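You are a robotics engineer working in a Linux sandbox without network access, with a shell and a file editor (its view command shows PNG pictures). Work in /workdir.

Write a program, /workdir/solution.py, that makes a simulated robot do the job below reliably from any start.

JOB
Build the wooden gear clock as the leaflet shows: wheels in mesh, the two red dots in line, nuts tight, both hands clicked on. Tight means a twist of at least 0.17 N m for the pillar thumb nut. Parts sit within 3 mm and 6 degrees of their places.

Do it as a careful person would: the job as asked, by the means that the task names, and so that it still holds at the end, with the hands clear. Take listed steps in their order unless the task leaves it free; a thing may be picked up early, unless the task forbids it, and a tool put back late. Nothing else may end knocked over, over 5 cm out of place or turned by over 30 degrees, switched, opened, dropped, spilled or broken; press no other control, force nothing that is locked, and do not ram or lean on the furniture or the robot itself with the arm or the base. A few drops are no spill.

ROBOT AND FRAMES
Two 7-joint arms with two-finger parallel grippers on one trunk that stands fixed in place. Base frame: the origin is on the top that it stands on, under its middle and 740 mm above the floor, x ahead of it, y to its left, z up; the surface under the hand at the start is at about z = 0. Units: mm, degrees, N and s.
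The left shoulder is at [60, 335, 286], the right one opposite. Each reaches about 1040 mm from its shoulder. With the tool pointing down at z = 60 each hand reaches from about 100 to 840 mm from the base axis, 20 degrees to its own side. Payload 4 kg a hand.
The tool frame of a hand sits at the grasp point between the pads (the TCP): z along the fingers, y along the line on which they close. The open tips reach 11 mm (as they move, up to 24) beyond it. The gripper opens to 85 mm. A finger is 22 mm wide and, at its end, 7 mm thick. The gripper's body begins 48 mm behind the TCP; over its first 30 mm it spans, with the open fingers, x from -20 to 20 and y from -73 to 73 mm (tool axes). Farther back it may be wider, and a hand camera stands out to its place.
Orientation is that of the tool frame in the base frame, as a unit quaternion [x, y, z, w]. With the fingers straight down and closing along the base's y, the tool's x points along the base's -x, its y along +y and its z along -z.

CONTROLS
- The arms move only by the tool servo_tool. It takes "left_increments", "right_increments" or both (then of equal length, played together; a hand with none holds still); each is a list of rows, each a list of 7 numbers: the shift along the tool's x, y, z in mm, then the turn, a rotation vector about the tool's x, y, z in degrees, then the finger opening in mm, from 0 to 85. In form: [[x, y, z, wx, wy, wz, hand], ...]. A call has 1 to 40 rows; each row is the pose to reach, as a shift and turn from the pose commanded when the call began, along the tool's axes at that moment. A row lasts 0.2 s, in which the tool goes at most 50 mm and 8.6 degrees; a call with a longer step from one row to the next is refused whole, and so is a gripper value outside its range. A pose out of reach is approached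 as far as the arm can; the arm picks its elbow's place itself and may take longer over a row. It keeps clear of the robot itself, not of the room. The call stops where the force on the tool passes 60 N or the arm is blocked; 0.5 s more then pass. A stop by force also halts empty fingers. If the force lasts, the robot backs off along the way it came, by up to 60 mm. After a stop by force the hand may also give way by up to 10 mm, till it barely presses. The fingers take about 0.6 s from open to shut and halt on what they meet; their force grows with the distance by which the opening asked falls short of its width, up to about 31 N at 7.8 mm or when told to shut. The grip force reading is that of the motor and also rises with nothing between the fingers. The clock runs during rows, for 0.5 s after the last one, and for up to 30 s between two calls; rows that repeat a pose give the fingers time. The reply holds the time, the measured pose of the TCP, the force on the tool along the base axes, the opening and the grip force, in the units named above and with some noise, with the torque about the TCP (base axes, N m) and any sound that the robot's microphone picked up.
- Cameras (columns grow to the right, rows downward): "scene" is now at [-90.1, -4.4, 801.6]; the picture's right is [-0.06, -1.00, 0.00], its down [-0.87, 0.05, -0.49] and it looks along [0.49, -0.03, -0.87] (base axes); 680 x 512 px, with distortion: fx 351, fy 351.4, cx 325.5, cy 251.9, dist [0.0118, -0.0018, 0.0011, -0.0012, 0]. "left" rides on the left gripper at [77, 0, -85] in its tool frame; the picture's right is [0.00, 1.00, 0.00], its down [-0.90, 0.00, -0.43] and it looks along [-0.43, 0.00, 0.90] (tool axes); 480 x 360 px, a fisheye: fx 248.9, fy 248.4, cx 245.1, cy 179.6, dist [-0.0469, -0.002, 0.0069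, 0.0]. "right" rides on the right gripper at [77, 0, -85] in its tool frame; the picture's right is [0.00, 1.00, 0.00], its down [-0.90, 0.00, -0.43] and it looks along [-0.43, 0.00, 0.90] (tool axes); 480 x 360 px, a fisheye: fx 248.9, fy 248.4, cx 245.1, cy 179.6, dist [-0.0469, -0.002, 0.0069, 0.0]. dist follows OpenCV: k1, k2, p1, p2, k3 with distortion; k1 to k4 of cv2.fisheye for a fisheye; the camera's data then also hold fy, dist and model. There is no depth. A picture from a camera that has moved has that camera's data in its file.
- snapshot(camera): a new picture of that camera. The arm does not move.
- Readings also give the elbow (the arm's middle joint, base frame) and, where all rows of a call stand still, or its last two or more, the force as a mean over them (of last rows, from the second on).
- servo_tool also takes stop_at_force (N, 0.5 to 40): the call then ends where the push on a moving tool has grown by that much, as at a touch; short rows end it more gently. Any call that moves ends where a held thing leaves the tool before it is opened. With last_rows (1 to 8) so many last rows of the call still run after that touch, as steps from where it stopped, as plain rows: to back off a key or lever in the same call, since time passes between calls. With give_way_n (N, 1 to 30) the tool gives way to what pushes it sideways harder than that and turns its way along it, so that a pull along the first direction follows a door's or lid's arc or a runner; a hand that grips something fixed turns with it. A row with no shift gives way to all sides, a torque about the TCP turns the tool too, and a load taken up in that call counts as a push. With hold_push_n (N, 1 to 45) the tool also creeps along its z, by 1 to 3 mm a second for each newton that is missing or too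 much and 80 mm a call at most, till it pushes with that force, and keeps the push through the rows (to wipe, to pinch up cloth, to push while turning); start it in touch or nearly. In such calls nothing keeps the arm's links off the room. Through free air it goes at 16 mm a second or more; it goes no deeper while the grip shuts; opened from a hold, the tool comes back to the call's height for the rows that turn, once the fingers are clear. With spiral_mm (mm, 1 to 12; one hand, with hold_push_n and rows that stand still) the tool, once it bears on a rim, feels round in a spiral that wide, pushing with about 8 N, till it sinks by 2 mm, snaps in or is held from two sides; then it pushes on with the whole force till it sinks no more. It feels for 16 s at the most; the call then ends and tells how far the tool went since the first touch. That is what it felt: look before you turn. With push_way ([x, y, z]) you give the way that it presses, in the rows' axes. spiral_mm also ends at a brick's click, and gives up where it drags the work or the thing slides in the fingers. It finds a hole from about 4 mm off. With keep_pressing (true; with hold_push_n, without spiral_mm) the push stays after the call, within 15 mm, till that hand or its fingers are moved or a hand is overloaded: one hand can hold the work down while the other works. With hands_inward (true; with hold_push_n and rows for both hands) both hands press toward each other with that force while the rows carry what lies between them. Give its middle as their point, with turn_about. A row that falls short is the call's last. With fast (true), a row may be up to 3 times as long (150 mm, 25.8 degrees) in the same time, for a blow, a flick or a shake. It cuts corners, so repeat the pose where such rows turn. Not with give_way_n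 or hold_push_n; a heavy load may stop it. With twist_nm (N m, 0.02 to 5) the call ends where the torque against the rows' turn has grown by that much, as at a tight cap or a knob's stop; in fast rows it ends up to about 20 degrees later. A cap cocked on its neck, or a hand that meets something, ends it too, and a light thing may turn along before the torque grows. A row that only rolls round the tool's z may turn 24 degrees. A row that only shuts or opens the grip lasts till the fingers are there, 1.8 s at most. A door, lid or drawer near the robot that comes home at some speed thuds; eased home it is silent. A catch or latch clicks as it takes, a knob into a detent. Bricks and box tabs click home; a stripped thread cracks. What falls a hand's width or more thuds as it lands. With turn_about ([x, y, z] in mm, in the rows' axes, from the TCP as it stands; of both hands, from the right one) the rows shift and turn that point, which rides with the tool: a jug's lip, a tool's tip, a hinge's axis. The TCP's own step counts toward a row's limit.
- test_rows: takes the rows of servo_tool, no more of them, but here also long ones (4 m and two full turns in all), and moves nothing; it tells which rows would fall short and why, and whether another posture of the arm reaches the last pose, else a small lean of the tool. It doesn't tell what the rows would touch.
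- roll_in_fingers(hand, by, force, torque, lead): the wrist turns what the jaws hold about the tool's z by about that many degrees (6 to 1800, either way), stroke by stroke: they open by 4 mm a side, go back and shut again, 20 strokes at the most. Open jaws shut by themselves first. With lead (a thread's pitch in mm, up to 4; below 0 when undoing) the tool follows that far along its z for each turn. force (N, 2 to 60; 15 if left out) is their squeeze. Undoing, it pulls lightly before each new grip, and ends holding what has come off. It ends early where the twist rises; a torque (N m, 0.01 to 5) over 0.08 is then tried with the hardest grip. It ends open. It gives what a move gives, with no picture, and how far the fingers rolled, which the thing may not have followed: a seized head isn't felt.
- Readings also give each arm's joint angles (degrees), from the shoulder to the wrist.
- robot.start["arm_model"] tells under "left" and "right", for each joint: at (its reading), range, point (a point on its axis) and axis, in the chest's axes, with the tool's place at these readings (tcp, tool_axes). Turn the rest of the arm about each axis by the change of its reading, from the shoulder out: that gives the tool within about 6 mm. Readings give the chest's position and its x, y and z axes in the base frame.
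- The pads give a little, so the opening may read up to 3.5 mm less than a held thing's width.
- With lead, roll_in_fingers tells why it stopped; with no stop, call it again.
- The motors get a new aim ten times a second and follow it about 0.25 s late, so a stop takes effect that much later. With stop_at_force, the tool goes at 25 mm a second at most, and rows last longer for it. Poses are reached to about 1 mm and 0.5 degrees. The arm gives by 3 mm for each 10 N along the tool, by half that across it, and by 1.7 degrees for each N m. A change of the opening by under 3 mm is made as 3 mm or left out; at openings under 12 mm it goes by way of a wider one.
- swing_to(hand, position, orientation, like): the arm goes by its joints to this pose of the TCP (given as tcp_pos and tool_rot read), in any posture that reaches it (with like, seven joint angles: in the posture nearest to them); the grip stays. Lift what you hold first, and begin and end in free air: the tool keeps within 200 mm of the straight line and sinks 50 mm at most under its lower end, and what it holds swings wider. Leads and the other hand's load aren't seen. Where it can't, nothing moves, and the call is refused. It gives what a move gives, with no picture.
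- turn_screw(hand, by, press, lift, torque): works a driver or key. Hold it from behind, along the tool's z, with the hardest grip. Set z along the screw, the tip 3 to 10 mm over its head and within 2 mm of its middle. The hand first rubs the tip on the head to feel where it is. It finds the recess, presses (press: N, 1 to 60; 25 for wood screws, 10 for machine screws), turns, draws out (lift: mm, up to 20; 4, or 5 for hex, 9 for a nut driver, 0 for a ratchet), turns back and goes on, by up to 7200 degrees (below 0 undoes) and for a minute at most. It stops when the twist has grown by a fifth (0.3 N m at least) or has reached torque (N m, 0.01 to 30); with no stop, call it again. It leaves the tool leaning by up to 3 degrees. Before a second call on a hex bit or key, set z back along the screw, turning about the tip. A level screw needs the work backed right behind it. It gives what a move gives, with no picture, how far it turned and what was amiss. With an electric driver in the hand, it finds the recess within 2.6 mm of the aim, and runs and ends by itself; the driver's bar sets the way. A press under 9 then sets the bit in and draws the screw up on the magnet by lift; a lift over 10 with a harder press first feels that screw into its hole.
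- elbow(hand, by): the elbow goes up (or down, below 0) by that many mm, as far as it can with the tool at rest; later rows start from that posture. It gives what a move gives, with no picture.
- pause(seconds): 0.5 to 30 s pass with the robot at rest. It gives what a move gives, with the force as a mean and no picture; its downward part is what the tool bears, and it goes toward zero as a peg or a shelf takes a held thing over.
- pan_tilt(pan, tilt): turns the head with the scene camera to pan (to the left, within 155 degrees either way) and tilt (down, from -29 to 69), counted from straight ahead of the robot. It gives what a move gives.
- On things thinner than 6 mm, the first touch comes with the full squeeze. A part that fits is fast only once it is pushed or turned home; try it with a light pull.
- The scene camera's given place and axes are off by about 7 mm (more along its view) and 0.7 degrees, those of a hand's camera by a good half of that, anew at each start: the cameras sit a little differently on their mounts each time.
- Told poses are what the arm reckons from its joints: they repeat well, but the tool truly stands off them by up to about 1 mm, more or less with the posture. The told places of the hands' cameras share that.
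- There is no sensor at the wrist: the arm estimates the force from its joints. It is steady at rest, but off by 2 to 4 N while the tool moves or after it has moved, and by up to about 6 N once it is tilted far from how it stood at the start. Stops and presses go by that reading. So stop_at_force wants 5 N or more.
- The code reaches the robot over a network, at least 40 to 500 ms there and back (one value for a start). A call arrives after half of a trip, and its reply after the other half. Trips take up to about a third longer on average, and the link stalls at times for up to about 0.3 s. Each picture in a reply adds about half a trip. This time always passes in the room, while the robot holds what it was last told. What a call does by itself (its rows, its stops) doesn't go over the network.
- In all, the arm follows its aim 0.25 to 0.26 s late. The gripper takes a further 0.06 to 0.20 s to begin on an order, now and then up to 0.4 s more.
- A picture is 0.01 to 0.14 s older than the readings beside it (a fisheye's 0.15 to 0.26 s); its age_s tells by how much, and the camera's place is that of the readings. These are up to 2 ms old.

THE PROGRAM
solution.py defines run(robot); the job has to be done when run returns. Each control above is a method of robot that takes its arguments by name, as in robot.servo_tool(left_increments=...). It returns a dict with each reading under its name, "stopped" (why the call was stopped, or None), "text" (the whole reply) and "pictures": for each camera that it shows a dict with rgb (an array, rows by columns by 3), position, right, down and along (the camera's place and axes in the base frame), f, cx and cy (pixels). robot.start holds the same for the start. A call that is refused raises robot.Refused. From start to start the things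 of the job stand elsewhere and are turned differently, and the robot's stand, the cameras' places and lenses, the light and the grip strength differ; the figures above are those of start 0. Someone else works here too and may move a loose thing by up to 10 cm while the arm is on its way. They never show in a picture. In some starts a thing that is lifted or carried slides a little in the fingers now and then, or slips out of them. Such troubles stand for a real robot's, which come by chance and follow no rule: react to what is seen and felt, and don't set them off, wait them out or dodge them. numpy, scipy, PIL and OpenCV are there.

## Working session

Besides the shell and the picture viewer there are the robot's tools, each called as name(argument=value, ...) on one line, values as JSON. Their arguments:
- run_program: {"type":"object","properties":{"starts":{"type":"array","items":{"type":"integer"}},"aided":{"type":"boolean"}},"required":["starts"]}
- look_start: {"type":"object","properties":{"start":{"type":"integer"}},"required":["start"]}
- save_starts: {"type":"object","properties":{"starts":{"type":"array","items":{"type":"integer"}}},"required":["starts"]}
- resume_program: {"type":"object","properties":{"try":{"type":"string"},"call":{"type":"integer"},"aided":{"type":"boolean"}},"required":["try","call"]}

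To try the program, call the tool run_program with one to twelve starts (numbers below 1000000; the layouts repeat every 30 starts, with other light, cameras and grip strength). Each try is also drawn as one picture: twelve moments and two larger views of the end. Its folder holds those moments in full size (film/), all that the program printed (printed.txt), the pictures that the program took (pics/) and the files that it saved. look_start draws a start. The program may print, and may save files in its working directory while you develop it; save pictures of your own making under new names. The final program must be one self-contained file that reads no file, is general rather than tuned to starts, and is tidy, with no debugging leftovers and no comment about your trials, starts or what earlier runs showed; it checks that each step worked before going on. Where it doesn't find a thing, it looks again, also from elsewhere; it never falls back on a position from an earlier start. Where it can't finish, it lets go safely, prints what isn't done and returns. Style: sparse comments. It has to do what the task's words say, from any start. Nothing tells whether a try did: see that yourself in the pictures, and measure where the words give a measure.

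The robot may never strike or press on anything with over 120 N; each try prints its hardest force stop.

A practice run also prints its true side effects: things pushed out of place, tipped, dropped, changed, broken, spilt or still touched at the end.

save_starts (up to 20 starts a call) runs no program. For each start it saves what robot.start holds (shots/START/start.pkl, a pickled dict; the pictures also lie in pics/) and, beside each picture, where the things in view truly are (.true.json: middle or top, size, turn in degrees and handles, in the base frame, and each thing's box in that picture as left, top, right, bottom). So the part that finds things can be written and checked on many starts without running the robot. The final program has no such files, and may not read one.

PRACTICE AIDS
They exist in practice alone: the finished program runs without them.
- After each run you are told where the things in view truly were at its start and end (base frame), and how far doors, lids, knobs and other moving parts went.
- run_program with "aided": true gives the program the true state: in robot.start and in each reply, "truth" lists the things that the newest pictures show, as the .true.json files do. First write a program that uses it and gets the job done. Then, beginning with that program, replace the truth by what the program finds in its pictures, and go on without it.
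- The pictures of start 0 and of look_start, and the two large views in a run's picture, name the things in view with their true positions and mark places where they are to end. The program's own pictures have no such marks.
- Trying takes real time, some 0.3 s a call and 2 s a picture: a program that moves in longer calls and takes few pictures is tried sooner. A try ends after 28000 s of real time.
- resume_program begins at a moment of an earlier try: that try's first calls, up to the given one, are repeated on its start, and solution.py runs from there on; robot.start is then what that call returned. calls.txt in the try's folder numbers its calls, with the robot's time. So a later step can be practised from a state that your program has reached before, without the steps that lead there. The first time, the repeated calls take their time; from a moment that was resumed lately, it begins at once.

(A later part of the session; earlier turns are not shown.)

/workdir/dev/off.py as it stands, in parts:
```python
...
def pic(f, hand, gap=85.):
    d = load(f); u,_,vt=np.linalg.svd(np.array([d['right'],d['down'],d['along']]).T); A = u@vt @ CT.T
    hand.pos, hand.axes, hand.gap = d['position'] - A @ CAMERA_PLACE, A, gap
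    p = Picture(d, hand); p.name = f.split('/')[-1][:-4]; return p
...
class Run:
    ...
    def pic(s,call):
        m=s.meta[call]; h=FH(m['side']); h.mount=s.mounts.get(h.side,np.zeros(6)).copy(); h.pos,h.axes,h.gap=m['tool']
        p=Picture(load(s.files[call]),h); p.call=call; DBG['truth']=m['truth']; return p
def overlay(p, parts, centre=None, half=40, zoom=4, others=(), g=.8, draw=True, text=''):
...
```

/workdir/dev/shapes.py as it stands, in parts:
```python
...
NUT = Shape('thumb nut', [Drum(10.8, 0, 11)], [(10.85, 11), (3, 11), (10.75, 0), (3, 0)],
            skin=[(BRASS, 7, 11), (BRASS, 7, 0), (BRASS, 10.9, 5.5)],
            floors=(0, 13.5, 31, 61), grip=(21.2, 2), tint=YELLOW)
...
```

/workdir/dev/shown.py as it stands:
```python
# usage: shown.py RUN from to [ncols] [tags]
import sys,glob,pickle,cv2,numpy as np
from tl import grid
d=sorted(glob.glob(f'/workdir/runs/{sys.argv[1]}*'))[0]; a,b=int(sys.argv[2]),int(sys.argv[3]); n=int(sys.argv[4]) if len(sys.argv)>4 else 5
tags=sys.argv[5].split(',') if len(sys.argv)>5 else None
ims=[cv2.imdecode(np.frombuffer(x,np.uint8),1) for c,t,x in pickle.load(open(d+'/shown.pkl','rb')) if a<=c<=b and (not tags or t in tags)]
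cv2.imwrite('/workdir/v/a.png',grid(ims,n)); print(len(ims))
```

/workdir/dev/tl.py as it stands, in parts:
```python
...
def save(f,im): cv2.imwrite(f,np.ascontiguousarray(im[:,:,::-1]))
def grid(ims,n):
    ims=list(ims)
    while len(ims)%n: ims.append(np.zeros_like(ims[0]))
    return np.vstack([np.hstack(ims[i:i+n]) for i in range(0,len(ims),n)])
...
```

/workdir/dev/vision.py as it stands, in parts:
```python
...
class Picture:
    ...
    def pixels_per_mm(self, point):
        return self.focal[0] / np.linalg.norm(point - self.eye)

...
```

```bash
cd /workdir/dev; cat t14.py; python3 shown.py 030_start80 120 214 5 inspect,hover,held
```

```text
from off import *
import time, re
INV={v:k for k,v in NAMES.items()}
def layout(n):
    txt=open('/workdir/layouts.txt').read().split('--- ')[1:]
    b=[t for t in txt if t.split()[0]==str(n)][0]
    out=[]
    for l in b.splitlines()[1:]:
        m=re.match(r'\s+([a-z ]+) (\[.*?\]) (\[.*?\]) (\S+) (\S+)',l)
        if not m: continue
        name=INV.get(m[1],m[1])
        if name not in SHAPES: continue
        s=SHAPES[name]; c=np.array(eval(m[2])); yaw=float(m[4]); tilt=float(m[5])
        if s is PLATE: out.append(upright(s,at_height(c,0),yaw+90)); continue
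        axes=turn([0,0,yaw+90])@turn([0,tilt,0])
        out.append(Part(s,c-axes@np.array([{'short hand':17,'long hand':33}.get(name,0),0,s.height/2]),axes,.7))
    return out
if __name__=='__main__':
  for n in map(int,sys.argv[1:]):
    job=fake_job(n); L=layout(n); job.plate=L[0]; job.loose=L[1:]
    print('---',n,job.plate.pos,job.plate.spin)
    for seat in SEATS:
        part=[p for p in job.loose if p.shape is seat.shape][0]; job.loose.remove(part)
        t=time.time(); row=[]
        for h in job.hands:
            P=job.plans(h,part,seat)
            row.append('%s %s'%(h.side[0],'none' if not P else 'c%.0f y%.0f p%.0f %s'%(P[0].cost,P[0].pose.yaw,P[0].pose.pitch,'seat' if P[0].target is seat else 'rest T%.0f'%P[0].target.tilt)))
        print('  %-14s'%seat.shape.name,part.middle.round(),'T%.0f'%part.tilt,'|',' | '.join(row),'  %.1fs'%(time.time()-t))
        job.built.append(upright(seat.shape,seat.pos,0))
15
```

View /workdir/v/a.png

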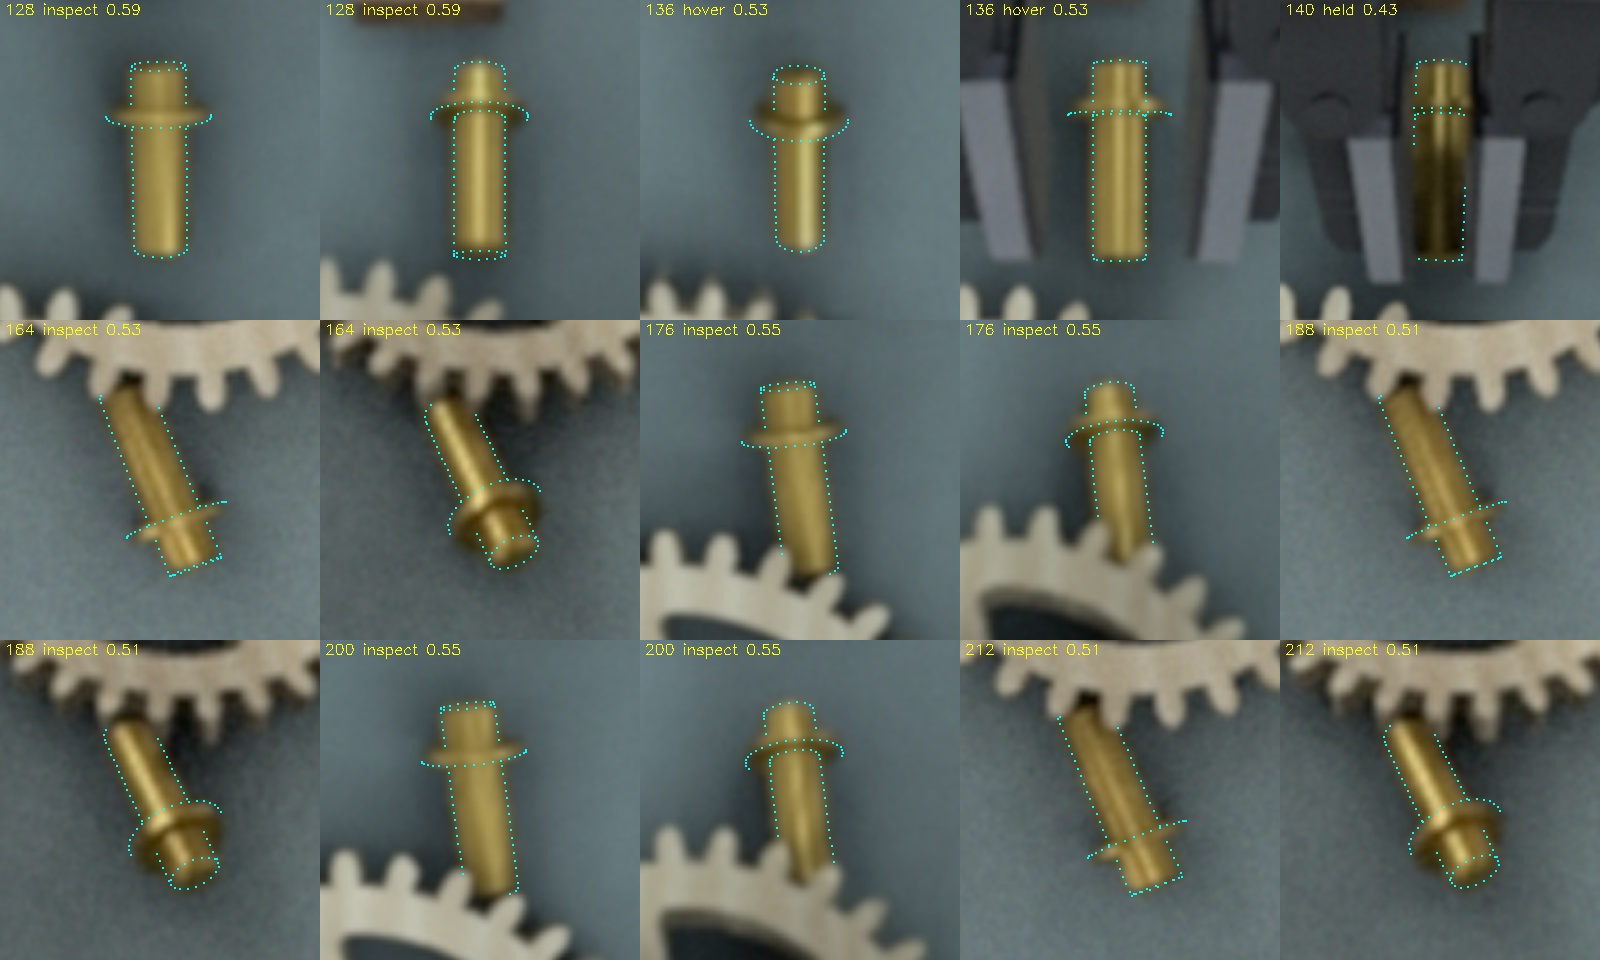

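```bash
cd /workdir/runs; sed -n '/== step 10/,$p' 030_start48/log.txt | grep -v "  plate \|  near\|offset\|rise" | cut -c1-200 | head -70
```

```text
795 1137s == step 10 thumb nut real 2995
803 1143s    stock thumb nut [324.9 -185.3 18.2] 1.13 0.71 ERR[-4.10 1.70 12.2] T180
813 1155s inspected right thumb nut [329.0 -186.8 0.63] 0.00 0.00 0.76 [0.76] ERR[-0.00 0.20 0.10] T180
814 1155s grip right 0.00 [329.0 -186.8 26.4] -90.0 0 to seat
821 1160s hover [0.03 0.42 0.23] 0.73 ERR[0.00 0.70 0.40] T180
823 1164s closed 22.0 [0.59 -0.67 -0.07] [0.20 0.80 1.70] J [28 33 0 133 1 15 62]
825 1165s in hand [0.74 0.00 25.7] [-0.00 -0.00 -0.00] [-0.00 -0.00 -0.00] 0.27 ERR[0.60 0.80 0.40] T179
831 1170s in hand [0.74 -0.00 25.7] [-0.00 0.00 0.00] [-0.00 0.00 0.02] 0.72 ERR[-0.10 1.00 1.20] T179
835 1174s in hand [0.74 -0.00 25.7] [-0.00 0.00 -0.00] [0.00 0.00 0.01] 0.71 ERR[0.10 0.70 0.80] T179
843 1183s seated? [0.09 -0.18 -5.59] 0.00 0.00 0.71 ERR[0.40 0.90 0.70] T180
848 1186s nut [173.2 -86.1 61.2] 0.73 ERR[0.20 0.90 0.70] T180
857 1198s    wrench -6.00 21.2 0.00 -0.03 [[[263.0 -63.0 35.0] -90.0] [[174.0 -87.0 67.0] -58.0]]
860 1201s    wrench -15.0 21.2 0.00 0.13 [[[263.0 -63.0 35.0] -90.0] [[174.0 -87.0 67.0] -67.0]]
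863 1204s    wrench -24.0 21.2 0.00 0.12 [[[263.0 -63.0 35.0] -90.0] [[174.0 -87.0 67.0] -77.0]]
866 1207s    wrench -33.0 21.2 0.00 0.13 [[[263.0 -63.0 35.0] -90.0] [[174.0 -87.0 66.0] -86.0]]
869 1210s    wrench -42.0 21.2 0.00 0.14 [[[263.0 -63.0 35.0] -90.0] [[174.0 -87.0 66.0] -95.0]]
872 1212s    wrench -51.0 21.2 0.00 0.10 [[[263.0 -63.0 35.0] -90.0] [[174.0 -88.0 66.0] -105.0]]
875 1215s    wrench -60.0 21.2 0.00 0.18 [[[263.0 -63.0 35.0] -90.0] [[173.0 -87.0 66.0] -115.0]]
878 1218s    wrench -69.0 20.4 0.00 0.15 [[[263.0 -63.0 35.0] -90.0] [[173.0 -87.0 66.0] -132.0]]
881 1221s    wrench -78.0 20.4 0.00 0.19 [[[263.0 -63.0 35.0] -90.0] [[173.0 -87.0 66.0] -141.0]]
884 1224s    wrench -87.0 20.4 0.00 0.21 [[[263.0 -63.0 35.0] -90.0] [[173.0 -87.0 66.0] -150.0]]
887 1227s    wrench -96.0 20.4 0.00 0.07 [[[263.0 -63.0 35.0] -90.0] [[173.0 -87.0 67.0] -159.0]]
890 1230s    wrench -105.0 20.4 0.00 0.12 [[[263.0 -63.0 35.0] -90.0] [[173.0 -87.0 66.0] -168.0]]
893 1232s    wrench -114.0 20.4 0.00 0.13 [[[263.0 -63.0 35.0] -90.0] [[173.0 -87.0 66.0] -177.0]]
896 1235s    wrench -123.0 20.4 0.00 0.20 [[[263.0 -63.0 35.0] -90.0] [[173.0 -87.0 66.0] 174.0]]
899 1238s    wrench -132.0 20.4 0.00 0.17 [[[263.0 -63.0 35.0] -90.0] [[173.0 -87.0 66.0] 165.0]]
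902 1241s    wrench -141.0 20.4 0.00 0.15 [[[263.0 -63.0 35.0] -90.0] [[173.0 -86.0 66.0] 156.0]]
911 1254s    wrench -6.00 21.2 0.00 0.04 [[[263.0 -63.0 35.0] -90.0] [[173.0 -87.0 66.0] 150.0]]
914 1257s    wrench -15.0 21.2 0.00 0.03 [[[263.0 -63.0 35.0] -90.0] [[173.0 -87.0 66.0] 141.0]]
917 1259s    wrench -24.0 20.4 0.00 -0.04 [[[263.0 -63.0 35.0] -90.0] [[173.0 -87.0 67.0] 142.0]]
920 1262s    wrench -33.0 20.4 0.00 -0.05 [[[263.0 -63.0 35.0] -90.0] [[173.0 -87.0 67.0] 133.0]]
923 1265s    wrench -42.0 20.4 0.00 0.06 [[[263.0 -63.0 35.0] -90.0] [[173.0 -87.0 66.0] 124.0]]
926 1268s    wrench -51.0 20.4 0.00 0.05 [[[263.0 -63.0 35.0] -90.0] [[173.0 -86.0 66.0] 115.0]]
929 1271s    wrench -60.0 20.4 0.00 0.09 [[[263.0 -63.0 35.0] -90.0] [[173.0 -87.0 67.0] 106.0]]
932 1274s    wrench -69.0 20.4 0.00 0.01 [[[263.0 -63.0 35.0] -90.0] [[173.0 -87.0 67.0] 97.0]]
935 1276s    wrench -78.0 20.4 0.00 0.12 [[[263.0 -63.0 35.0] -90.0] [[173.0 -87.0 67.0] 87.0]]
938 1279s    wrench -87.0 20.4 0.00 0.18 [[[263.0 -63.0 35.0] -90.0] [[173.0 -87.0 67.0] 79.0]]
941 1282s    wrench -96.0 20.4 0.00 0.11 [[[263.0 -63.0 35.0] -90.0] [[173.0 -87.0 67.0] 70.0]]
944 1285s    wrench -105.0 20.4 0.00 0.10 [[[263.0 -63.0 35.0] -90.0] [[173.0 -86.0 67.0] 60.0]]
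947 1288s    wrench -114.0 20.4 0.00 0.11 [[[263.0 -63.0 35.0] -90.0] [[173.0 -86.0 67.0] 52.0]]
950 1291s    wrench -123.0 20.4 0.00 0.21 [[[263.0 -63.0 35.0] -90.0] [[173.0 -86.0 67.0] 42.0]]
953 1294s    wrench -132.0 20.4 0.00 0.12 [[[263.0 -63.0 35.0] -90.0] [[173.0 -87.0 67.0] 33.0]]
956 1296s    wrench -141.0 20.4 0.00 0.05 [[[263.0 -63.0 35.0] -90.0] [[173.0 -86.0 67.0] 24.0]]
965 1309s    wrench -6.00 20.4 0.00 0.08 [[[262.0 -63.0 35.0] -90.0] [[173.0 -86.0 67.0] 23.0]]
968 1312s    wrench -15.0 20.4 0.00 0.05 [[[262.0 -63.0 35.0] -90.0] [[173.0 -87.0 67.0] 14.0]]
971 1314s    wrench -24.0 20.4 0.00 0.06 [[[262.0 -63.0 35.0] -90.0] [[174.0 -87.0 67.0] 5.00]]
974 1317s    wrench -33.0 20.4 0.00 0.04 [[[262.0 -63.0 35.0] -90.0] [[174.0 -87.0 66.0] -4.00]]
977 1320s    wrench -42.0 20.4 0.00 0.05 [[[262.0 -63.0 35.0] -90.0] [[174.0 -87.0 67.0] -13.0]]
980 1323s    wrench -51.0 20.4 0.00 0.03 [[[262.0 -63.0 35.0] -90.0] [[173.0 -87.0 66.0] -22.0]]
983 1326s    wrench -60.0 20.4 0.00 0.11 [[[262.0 -63.0 35.0] -90.0] [[173.0 -86.0 66.0] -31.0]]
986 1329s    wrench -69.0 20.4 0.00 0.12 [[[262.0 -63.0 35.0] -90.0] [[173.0 -86.0 66.0] -40.0]]
989 1332s    wrench -78.0 20.4 0.00 0.09 [[[262.0 -63.0 35.0] -90.0] [[173.0 -86.0 66.0] -49.0]]
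992 1335s    wrench -87.0 20.4 0.00 0.01 [[[262.0 -63.0 35.0] -90.0] [[173.0 -86.0 66.0] -58.0]]
995 1338s    wrench -96.0 20.4 0.00 -0.08 [[[262.0 -63.0 35.0] -90.0] [[173.0 -86.0 66.0] -67.0]]
998 1340s    wrench -105.0 20.4 0.00 -0.06 [[[262.0 -63.0 35.0] -90.0] [[173.0 -86.0 66.0] -76.0]]
1001 1343s    wrench -114.0 20.4 0.00 0.06 [[[262.0 -63.0 35.0] -90.0] [[173.0 -86.0 66.0] -85.0]]
1004 1346s    wrench -123.0 20.4 0.00 0.12 [[[262.0 -63.0 35.0] -90.0] [[173.0 -86.0 66.0] -94.0]]
1007 1349s    wrench -132.0 20.4 0.00 0.09 [[[262.0 -63.0 35.0] -90.0] [[173.0 -86.0 66.0] -103.0]]
1010 1352s    wrench -141.0 20.4 0.00 0.02 [[[262.0 -63.0 35.0] -90.0] [[173.0 -86.0 66.0] -112.0]]
1019 1365s    wrench -6.00 20.4 0.00 0.16 [[[262.0 -63.0 35.0] -90.0] [[173.0 -86.0 67.0] -112.0]]
1022 1368s    wrench -15.0 20.4 0.00 0.18 [[[262.0 -63.0 35.0] -90.0] [[173.0 -86.0 67.0] -121.0]]
1025 1370s    wrench -24.0 20.4 0.00 0.09 [[[262.0 -63.0 35.0] -90.0] [[173.0 -86.0 67.0] -130.0]]
1028 1373s    wrench -33.0 20.4 0.00 0.03 [[[262.0 -63.0 35.0] -90.0] [[173.0 -87.0 67.0] -139.0]]
1031 1376s    wrench -42.0 20.4 0.00 0.04 [[[262.0 -63.0 35.0] -90.0] [[173.0 -86.0 67.0] -148.0]]
1034 1379s    wrench -51.0 20.4 0.00 0.06 [[[262.0 -63.0 35.0] -90.0] [[173.0 -87.0 67.0] -156.0]]
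1037 1382s    wrench -60.0 20.4 0.00 0.10 [[[262.0 -63.0 35.0] -90.0] [[173.0 -86.0 67.0] -166.0]]
1040 1385s    wrench -69.0 20.4 0.00 0.08 [[[262.0 -63.0 35.0] -90.0] [[173.0 -86.0 67.0] -175.0]]
1043 1388s    wrench -78.0 20.4 0.00 0.07 [[[262.0 -63.0 35.0] -90.0] [[173.0 -86.0 67.0] 176.0]]
1046 1391s    wrench -87.0 20.4 0.00 0.04 [[[262.0 -63.0 35.0] -90.0] [[173.0 -86.0 67.0] 167.0]]
1049 1394s    wrench -96.0 20.4 0.00 0.01 [[[262.0 -63.0 35.0] -90.0] [[173.0 -86.0 66.0] 158.0]]
```

```bash
cd /workdir/runs; sed -n '/== step 11/,$p' 030_start55/log.txt | grep -v "offset" | cut -c1-180 | head -64
```

```text
775 1767s == step 11 short hand real 4323
783 1778s inspected right short hand [321.6 -348.7 21.8] 0.00 0.03 0.57 [0.45 0.57 0.25 0.27] ERR[0.60 0.30 1.80] T0 S0.0
784 1778s grip right 129.9 [321.6 -348.7 45.7] -180.0 0 to rest T0
787 1797s hover [0.09 -0.83 -0.05] 0.52 ERR[0.70 -0.40 1.70] T0 S0.3
789 1803s closed 30.8 [-0.07 0.21 -0.42] [-0.10 0.00 -0.20] J [-1 27 4 140 -8 13 13]
791 1804s in hand [-0.02 0.00 23.5] [0.00 0.00 0.00] [-0.00 -0.00 -0.19] 0.44 ERR[-0.30 -0.10 1.70] T0 S0.5
798 1817s    plate [-0.72 -0.01 0.00] 0.12 0.72 ERR[-0.20 -0.50 0.10] T0 S0.1
801 1826s set down [0.56 0.43 1.80] [0.50 1.50 -0.60] True -13.6 -0.23
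813 1844s inspected left short hand [235.4 -0.32 60.3] 0.00 177.3 0.67 [0.67] ERR[0.40 -1.50 -0.70] T0 S0.3
814 1844s grip left 4.61 [235.4 -0.32 84.2] 177.3 0 to seat
821 1856s hover [0.44 -1.46 0.44] 0.68 ERR[0.90 -3.10 -0.30] T0 S0.7
823 1861s closed 30.8 [0.14 -0.22 0.08] [-2.60 -0.80 0.60] J [71 29 12 118 -10 35 -50]
825 1863s in hand [-0.09 0.00 24.0] [-0.00 -0.00 -0.00] [-0.00 0.00 -0.03] 0.27 ERR[0.90 -1.20 -0.30] T0 S3.7
831 1871s in hand [-0.09 -0.00 24.0] [-0.00 0.00 -0.00] [-0.00 -0.00 -1.10] 0.26 ERR[2.00 -0.30 -0.50] T0 S4.9
831 1871s    plate [1.96 -2.65 0.00] 0.09 0.73 ERR[1.80 -3.20 -0.40] T0 S0.1
831 1871s    near [-0.05 -0.24 0.00] 0.43
835 1877s in hand [-0.09 0.00 24.0] [-0.00 0.00 0.00] [0.00 0.00 0.48] 0.24 ERR[1.50 0.40 -0.30] T0 S4.4
835 1877s    plate [0.50 -0.18 0.00] -0.07 0.76 ERR[2.20 -3.60 -0.40] T0 S0.1
837 1881s    rise [0.10 -0.50 6.71] [-1.20 -0.70 1.00] True
838 1886s    rise [0.36 -0.42 4.91] [-1.80 -1.10 7.90] False
839 1890s    rise [-0.32 -0.16 4.61] [-0.10 -2.70 8.10] False
840 1895s    rise [-0.00 0.20 4.41] [-0.20 0.20 7.50] False
841 1899s    rise [-0.32 0.14 4.11] [-2.80 -0.80 9.00] False
841 1899s    oops it does not go onto its seat
847 1908s    plate [-1.10 1.28 0.00] 0.07 0.73 ERR[0.60 -1.10 -0.40] T0 S0.2
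850 1918s set down [0.78 -0.34 -0.69] [-2.50 -0.80 0.30] True 106.2 0.12
852 1921s TROUBLE short hand it does not go onto its seat
856 1925s    plate [-0.08 -0.16 0.00] -0.06 0.75 ERR[0.50 -1.30 -0.40] T0 S0.2
856 1925s seated? [-0.12 0.04 -1.42] 0.00 35.4 0.15 ERR[91.2 -8.20 9.20] T0 S172.5
860 1931s    plate [0.44 -1.03 0.00] -0.01 0.71 ERR[1.00 -2.30 -0.40] T0 S0.1
860 1931s seated? [-0.16 0.30 1.01] 0.00 5.54 0.13 ERR[83.0 -7.10 11.6] T0 S142.7
864 1940s    plate [0.38 1.82 0.00] -0.07 0.74 ERR[1.40 -0.50 -0.40] T0 S0.1
864 1940s seated? [0.22 -0.13 -0.02] 0.00 18.9 0.12 ERR[87.4 -7.10 10.6] T0 S155.9
872 1949s inspected left short hand [128.0 -117.8 60.0] 0.00 100.2 0.69 [0.69] ERR[1.00 -1.10 -1.00] T0 S0.2
873 1949s grip left 2.56 [128.0 -117.8 83.9] 100.2 0 to seat
880 1960s hover [-1.04 -0.67 1.20] 0.66 ERR[-0.10 -1.80 0.20] T0 S0.4
882 1966s closed 30.8 [0.61 0.01 0.40] [-0.70 -0.30 -0.10] J [74 36 -11 102 9 42 -10]
884 1967s in hand [-0.13 0.00 24.3] [1.00 0.00 -0.00] [0.00 0.00 -0.64] 0.49 ERR[-0.50 -2.70 0.20] T0 S1.0
890 1977s in hand [0.87 0.00 24.3] [-0.00 -0.00 -0.00] [0.01 -0.00 -3.91] 0.27 ERR[3.10 1.10 -0.50] T0 S5.2
890 1977s    plate [0.44 -1.64 0.00] 0.13 0.68 ERR[1.80 -2.10 -0.40] T0 S0.2
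890 1977s    near [0.30 -0.40 0.00] 0.40
894 1984s in hand [0.87 0.00 24.3] [0.00 0.00 -0.00] [0.00 -0.00 -0.08] 0.26 ERR[3.10 1.60 0.60] T0 S5.2
894 1984s    plate [-0.00 -0.09 0.00] -0.14 0.73 ERR[2.10 -2.60 -0.40] T0 S0.1
896 1988s    rise [0.01 0.16 5.19] [-0.70 -0.40 -0.50] True
897 1993s    rise [-0.42 -0.16 4.89] [-0.30 1.60 6.20] False
898 1998s    rise [-0.09 -0.24 4.89] [-3.40 2.00 6.20] False
899 2002s    rise [-0.19 -0.24 4.79] [-3.30 -0.20 9.30] False
900 2007s    rise [-0.12 0.04 4.79] [-3.10 0.20 6.20] False
900 2007s    oops it does not go onto its seat
906 2016s    plate [-0.88 1.63 0.00] 0.03 0.70 ERR[1.20 -0.90 -0.40] T0 S0.2
909 2024s set down [-0.48 0.24 0.09] [-2.80 -0.50 0.00] True 102.5 -0.09
911 2028s TROUBLE short hand it does not go onto its seat
915 2032s    plate [-0.41 -0.39 0.00] -0.12 0.75 ERR[0.80 -1.30 -0.40] T0 S0.1
915 2032s seated? [0.18 0.00 4.24] 0.00 34.5 0.16 ERR[92.5 -9.30 14.8] T0 S170.6
919 2038s    plate [0.51 -1.07 0.00] 0.07 0.72 ERR[1.30 -2.40 -0.40] T0 S0.2
919 2038s seated? [-0.17 -0.38 -1.14] 0.00 39.0 0.15 ERR[94.0 -10.6 9.50] T0 S175.2
923 2047s    plate [0.05 1.73 0.00] -0.12 0.73 ERR[1.40 -0.60 -0.40] T0 S0.1
923 2047s seated? [0.06 -0.22 -0.10] 0.00 7.17 0.10 ERR[85.0 -7.20 10.5] T0 S143.2
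931 2056s inspected left short hand [127.1 -116.6 59.6] 0.00 101.1 0.68 [0.68] ERR[0.80 -0.90 -1.40] T0 S0.1
932 2056s grip left 3.70 [127.1 -116.6 83.5] 101.1 0 to seat
939 2067s hover [-1.21 -0.77 1.03] 0.67 ERR[-0.30 -1.60 -0.40] T0 S-0.3
941 2073s closed 30.8 [-0.04 -0.05 -0.11] [-2.30 0.10 0.00] J [73 36 -13 103 11 42 -12]
943 2075s in hand [-0.07 0.00 23.8] [0.00 -0.00 -0.00] [0.00 0.00 -1.40] 0.47 ERR[0.10 -1.80 -0.40] T0 S1.1
949 2085s in hand [-0.07 -0.00 23.8] [-0.00 0.00 0.00] [0.00 0.00 -4.58] 0.25 ERR[2.10 0.70 -0.30] T0 S5.9
```

```bash
cd /workdir/runs; grep -l "T1[78][0-9]" */log.txt | while read f; do echo $f $(grep "T1[78][0-9]" $f | grep "inspected\|stock" | awk '{print $4,$5,$6}' | sort | uniq -c | tr '\n' ';' | cut -c1-150); done; sed -n '/== step 8/,/== step 10/p' 030_start48/log.txt | grep -v "  plate \|  near\|offset\|wrench" | cut -c1-170 | head -64; grep -A16 "^--- 18" /workdir/layouts.txt | grep nut
```

```text
030_start48/log.txt 1 right thumb nut; 1 thumb nut [324.9;
436 506s == step 8 thumb nut real 1439
444 515s inspected right thumb nut [185.3 -268.4 16.7] 0.00 -0.02 0.77 [0.77] ERR[0.30 0.60 1.20] T0
445 515s grip right 48.9 [185.3 -268.4 45.0] -165.0 24 to seat
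452 524s hover [-0.47 0.39 -2.20] 0.80 ERR[-0.20 1.00 -1.00] T0
454 528s closed 20.4 [-0.28 -0.46 0.44] [-0.40 -0.80 0.80] J [51 38 42 142 -37 40 40]
456 529s in hand [12.0 0.00 26.0] [-0.00 -0.04 -0.00] [0.00 -0.00 -0.98] 0.69 ERR[-1.10 -0.40 -1.00] T2
462 534s in hand [12.0 -0.00 26.0] [-0.00 0.01 0.00] [-0.00 -0.00 0.21] 0.63 ERR[-1.10 0.20 -0.50] T2
466 539s in hand [12.0 0.00 26.0] [-0.00 -0.04 -0.00] [-0.00 0.00 -0.98] 0.66 ERR[-1.10 -0.00 -0.30] T1
468 542s    rise [0.15 -0.15 2.52] [0.10 -0.30 0.40] True
469 546s    rise [0.24 0.53 2.42] [-0.50 -1.20 7.90] False
475 552s seated? [-0.00 0.00 -3.65] 0.00 0.00 -0.00 ERR[-0.40 55.2 62.7] T180
479 556s seated? [0.05 0.00 1.81] 0.00 -0.00 0.00 ERR[-0.90 55.2 68.1] T180
483 563s seated? [0.16 0.10 3.02] 0.00 0.00 0.04 ERR[-0.20 55.3 69.3] T180
483 563s TROUBLE thumb nut it has not stayed on its seat
487 565s seated? [0.17 0.14 3.38] 0.00 0.00 0.04 ERR[0.10 55.8 69.7] T180
491 570s seated? [0.00 -0.00 -3.65] 0.00 -0.00 -0.00 ERR[-0.60 55.2 62.7] T180
495 576s seated? [0.04 -0.03 -7.56] 0.00 0.00 0.01 ERR[-0.80 55.0 58.8] T180
503 584s inspected right thumb nut [135.4 -496.7 0.43] 0.00 -0.00 0.75 [0.75] ERR[0.40 0.30 -0.10] T0
504 584s grip right 35.5 [135.4 -496.7 28.7] -360.0 -24 to seat
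511 591s hover [0.32 -0.13 0.02] 0.74 ERR[0.70 0.20 -0.00] T0
513 594s closed 21.6 [-0.42 0.88 0.22] [0.30 -0.60 1.40] J [5 57 69 143 -55 40 -71]
515 595s in hand [-11.9 0.00 25.8] [0.00 0.05 0.00] [-0.00 0.00 -1.25] 0.64 ERR[0.70 0.10 -0.00] T1
517 597s    ~ (row 21: joint 6, 7 at its end (1 is at the shoulder); short by 10.0 m
518 597s    ~ (row 23: joint 6, 7 at its end (1 is at the shoulder); short by 9.0 mm
519 597s    ~ (row 22: joint 6, 7 at its end (1 is at the shoulder); short by 16.0 m
520 597s    ~ (row 14: joint 6, 7 at its end (1 is at the shoulder); short by 13.0 m
521 597s    ~ (row 14: joint 6, 7 at its end (1 is at the shoulder); short by 12.0 m
522 597s    ~ (row 15: joint 6, 7 at its end (1 is at the shoulder); short by 10.0 m
527 604s in hand [-11.9 0.00 25.8] [0.00 0.02 0.00] [-0.00 0.00 -0.59] 0.62 ERR[-0.10 1.20 0.70] T1
531 608s in hand [-11.9 0.00 25.8] [0.00 0.04 -0.00] [-0.00 0.00 -1.02] 0.67 ERR[0.30 1.40 0.60] T1
533 611s    rise [0.35 0.12 0.34] [0.60 -0.40 0.40] True
539 617s seated? [-0.70 -0.07 0.25] 0.00 -0.00 0.72 ERR[0.30 0.80 0.60] T0
544 623s nut [328.5 -131.1 67.1] 0.67 ERR[-0.50 0.90 0.60] T0
548 662s rolled 540.0 [0.09 -0.61 -1.92] 31.6 None [[[263.0 -66.0 35.0] -90.0] [[329.0 -132.0 71.0] 104.0]]
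551 707s rolled 540.0 [-0.51 -1.11 -2.22] 31.6 None [[[263.0 -66.0 35.0] -90.0] [[328.0 -132.0 69.0] -75.0]]
554 752s rolled 540.0 [-0.91 -1.01 -1.62] 31.6 None [[[263.0 -66.0 35.0] -91.0] [[328.0 -132.0 68.0] 104.0]]
557 796s rolled 495.0 [-1.11 0.29 -1.82] 31.6 None [[[263.0 -65.0 35.0] -90.0] [[327.0 -131.0 67.0] -31.0]]
606 848s seated? [-0.08 -0.21 -5.43] 0.00 0.00 0.66 ERR[0.10 0.50 0.90] T0
606 848s DONE thumb nut
606 848s == step 9 thumb nut real 2241
613 859s    ~ (row 1: the arm would meet the robot's body; short by 31.0 mm and 4.0 
614 859s    ~ (row 1: the arm would meet the robot's body; short by 23.0 mm and 5.0 
615 859s    ~ (row 1: the arm would meet the robot's body; short by 31.0 mm and 6.0 
616 859s    ~ (row 1: the arm would meet the robot's body; short by 18.0 mm and 6.0 
617 859s    ~ (row 2: the arm would meet the robot's body; short by 18.0 mm and 6.0 
621 863s inspected left thumb nut [170.7 -353.0 13.8] 0.00 -0.02 0.72 [0.72] ERR[-1.30 0.00 0.30] T9
622 863s    ~ (row 1: the arm would meet the robot's body; short by 3.0 mm and 3.0 d
623 863s    ~ (row 1: the arm would meet the other arm; short by 2.0 mm and 4.0 degr
624 863s    ~ (row 1: the arm would meet the other arm; short by 2.0 mm and 5.0 degr
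625 863s    ~ (row 2: the arm would meet the robot's body; short by 8.0 mm and 9.0 d
626 863s    ~ (row 1: the arm would meet the robot's body; short by 3.0 mm and 4.0 d
627 863s    ~ (row 1: the arm would meet the other arm; short by 1.0 mm and 5.0 degr
628 863s    ~ (row 2: the arm would meet the other arm; short by 6.0 mm and 10.0 deg
629 863s    ~ (row 1: the arm would meet the robot's body; short by 3.0 mm and 4.0 d
630 863s    ~ (row 1: the arm would meet the other arm; short by 0.0 mm and 6.0 degr
631 863s    ~ (row 1: the arm would meet the other arm; short by 1.0 mm and 5.0 degr
632 863s    ~ (row 2: the arm would meet the other arm; short by 4.0 mm and 10.0 deg
633 863s    ~ (row 1: the arm would meet the other arm; short by 3.0 mm and 3.0 degr
634 863s    ~ (row 1: the arm would meet the robot's body; short by 4.0 mm and 4.0 d
635 863s    ~ (row 1: the arm would meet the robot's body; short by 3.0 mm and 4.0 d
636 863s    ~ (row 1: the arm would meet the robot's body; short by 3.0 mm and 4.0 d
637 863s    ~ (row 1: the arm would meet the robot's body; short by 2.0 mm and 5.0 d
638 863s    ~ (row 1: the arm would meet the robot's body; short by 3.0 mm and 4.0 d
639 863s    ~ (row 1: the arm would meet the robot's body; short by 4.0 mm and 4.0 d
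    walnut back plate [265.0, -64.0, 35.0] [224.0, 224.0, 70.0] -91.0 0 [0.0, 70.0]
    minute wheel [227.0, 226.0, 30.0] [95.0, 95.0, 20.0] -88.0 0 [20.0, 40.0]
    pillar thumb nut [185.0, -268.0, 21.0] [22.0, 22.0, 11.0] -89.0 0 [15.0, 26.0]
    pillar thumb nut [172.0, -353.0, 19.0] [22.0, 22.0, 11.0] -120.0 9 [11.0, 27.0]
    pillar thumb nut [135.0, -497.0, 6.0] [22.0, 22.0, 11.0] -172.0 0 [0.0, 11.0]
```

```bash
cd /workdir/dev; cat > t21.py <<'E'
from off import *
r=Run('030_start48'); ims=[]
for c in r.cases:
    if c['tag'] in('inspect','hover','seated','nut') and (440<c['call']<545 or 805<c['call']<850) and c['part'].shape is NUT:
        p=r.pic(c['call']); s=p.pixels_per_mm(c['part'].middle); half=20*s
        im=overlay(p,[c['part']],half=half,zoom=150/half,draw=False,text='%d %s'%(c['call'],c['tag']))
        ims.append(cv2.resize(im,(300,300)))
save('/workdir/v/a.png',grid(ims,6))
E
python3 t21.py | head; cat rs.py; python3 rs.py 030 | cut -c1-220 | head -30
```

```text
# rs.py PREFIX... : rise sequences per insertion
import sys,glob,re,collections
out=collections.defaultdict(list)
for pre in sys.argv[1:]:
  for d in sorted(glob.glob(f'/workdir/runs/{pre}*/log.txt')):
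    name,seq=None,[]
    for l in open(d):
        if '== step' in l: name=' '.join(l.split()[5:-2])
        if ' rise ' in l: seq.append(float(re.search(r'rise \[\S+ \S+ (\S+)\]',l).group(1)))
        elif seq and '!' not in l: out[name].append((d.split('/')[-2].split('start')[1],seq)); seq=[]
for k,v in out.items():
    print(k,len(v),'first shot',sum(len(s)==1 for _,s in v),'|',' '.join(f"{a}:{'>'.join('%.0f'%x for x in s)}" for a,s in v if len(s)>1))
cannon pinion 12 first shot 6 | 31:32>-1 38:33>23>22>20>19 43:32>-0 48:32>-1 53:32>27>14>-0 55:16>-0
arbor pin 10 first shot 6 | 43:8>0 53:8>8>8>8>1 55:8>8>8>8>-1 56:7>-1
minute wheel 10 first shot 9 | 43:5>-1
hour wheel 10 first shot 5 | 31:36>36>16>2 38:38>38>38>11>0 55:36>0 56:37>12>-0 63:3>3>2
ring pillar 30 first shot 22 | 34:37>25>8>-0 43:40>39>27>2 47:29>8>0 53:39>26>11>-0 53:39>39>26>12>-0 55:36>7>-1 55:36>20>8>-2 63:40>40>40>28>28
chapter ring 10 first shot 8 | 31:15>15>14>-2 55:17>15>14>13>12
thumb nut 31 first shot 19 | 31:3>3>-1 34:3>3>-1 34:3>0 38:6>5>5>2 43:5>5>5>2 43:4>1 47:3>0 47:3>-0 48:3>2 53:4>3>3>0 55:3>-0 63:4>4>0
short hand 13 first shot 5 | 31:5>-1 47:5>1 55:7>5>5>4>4 55:5>5>5>5>5 55:6>5>5>4>4 55:7>5>5>5>5 55:5>5>5>5>4 55:5>5>5>5>4
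long hand 7 first shot 4 | 34:5>4>-1 38:5>1 63:5>1
```

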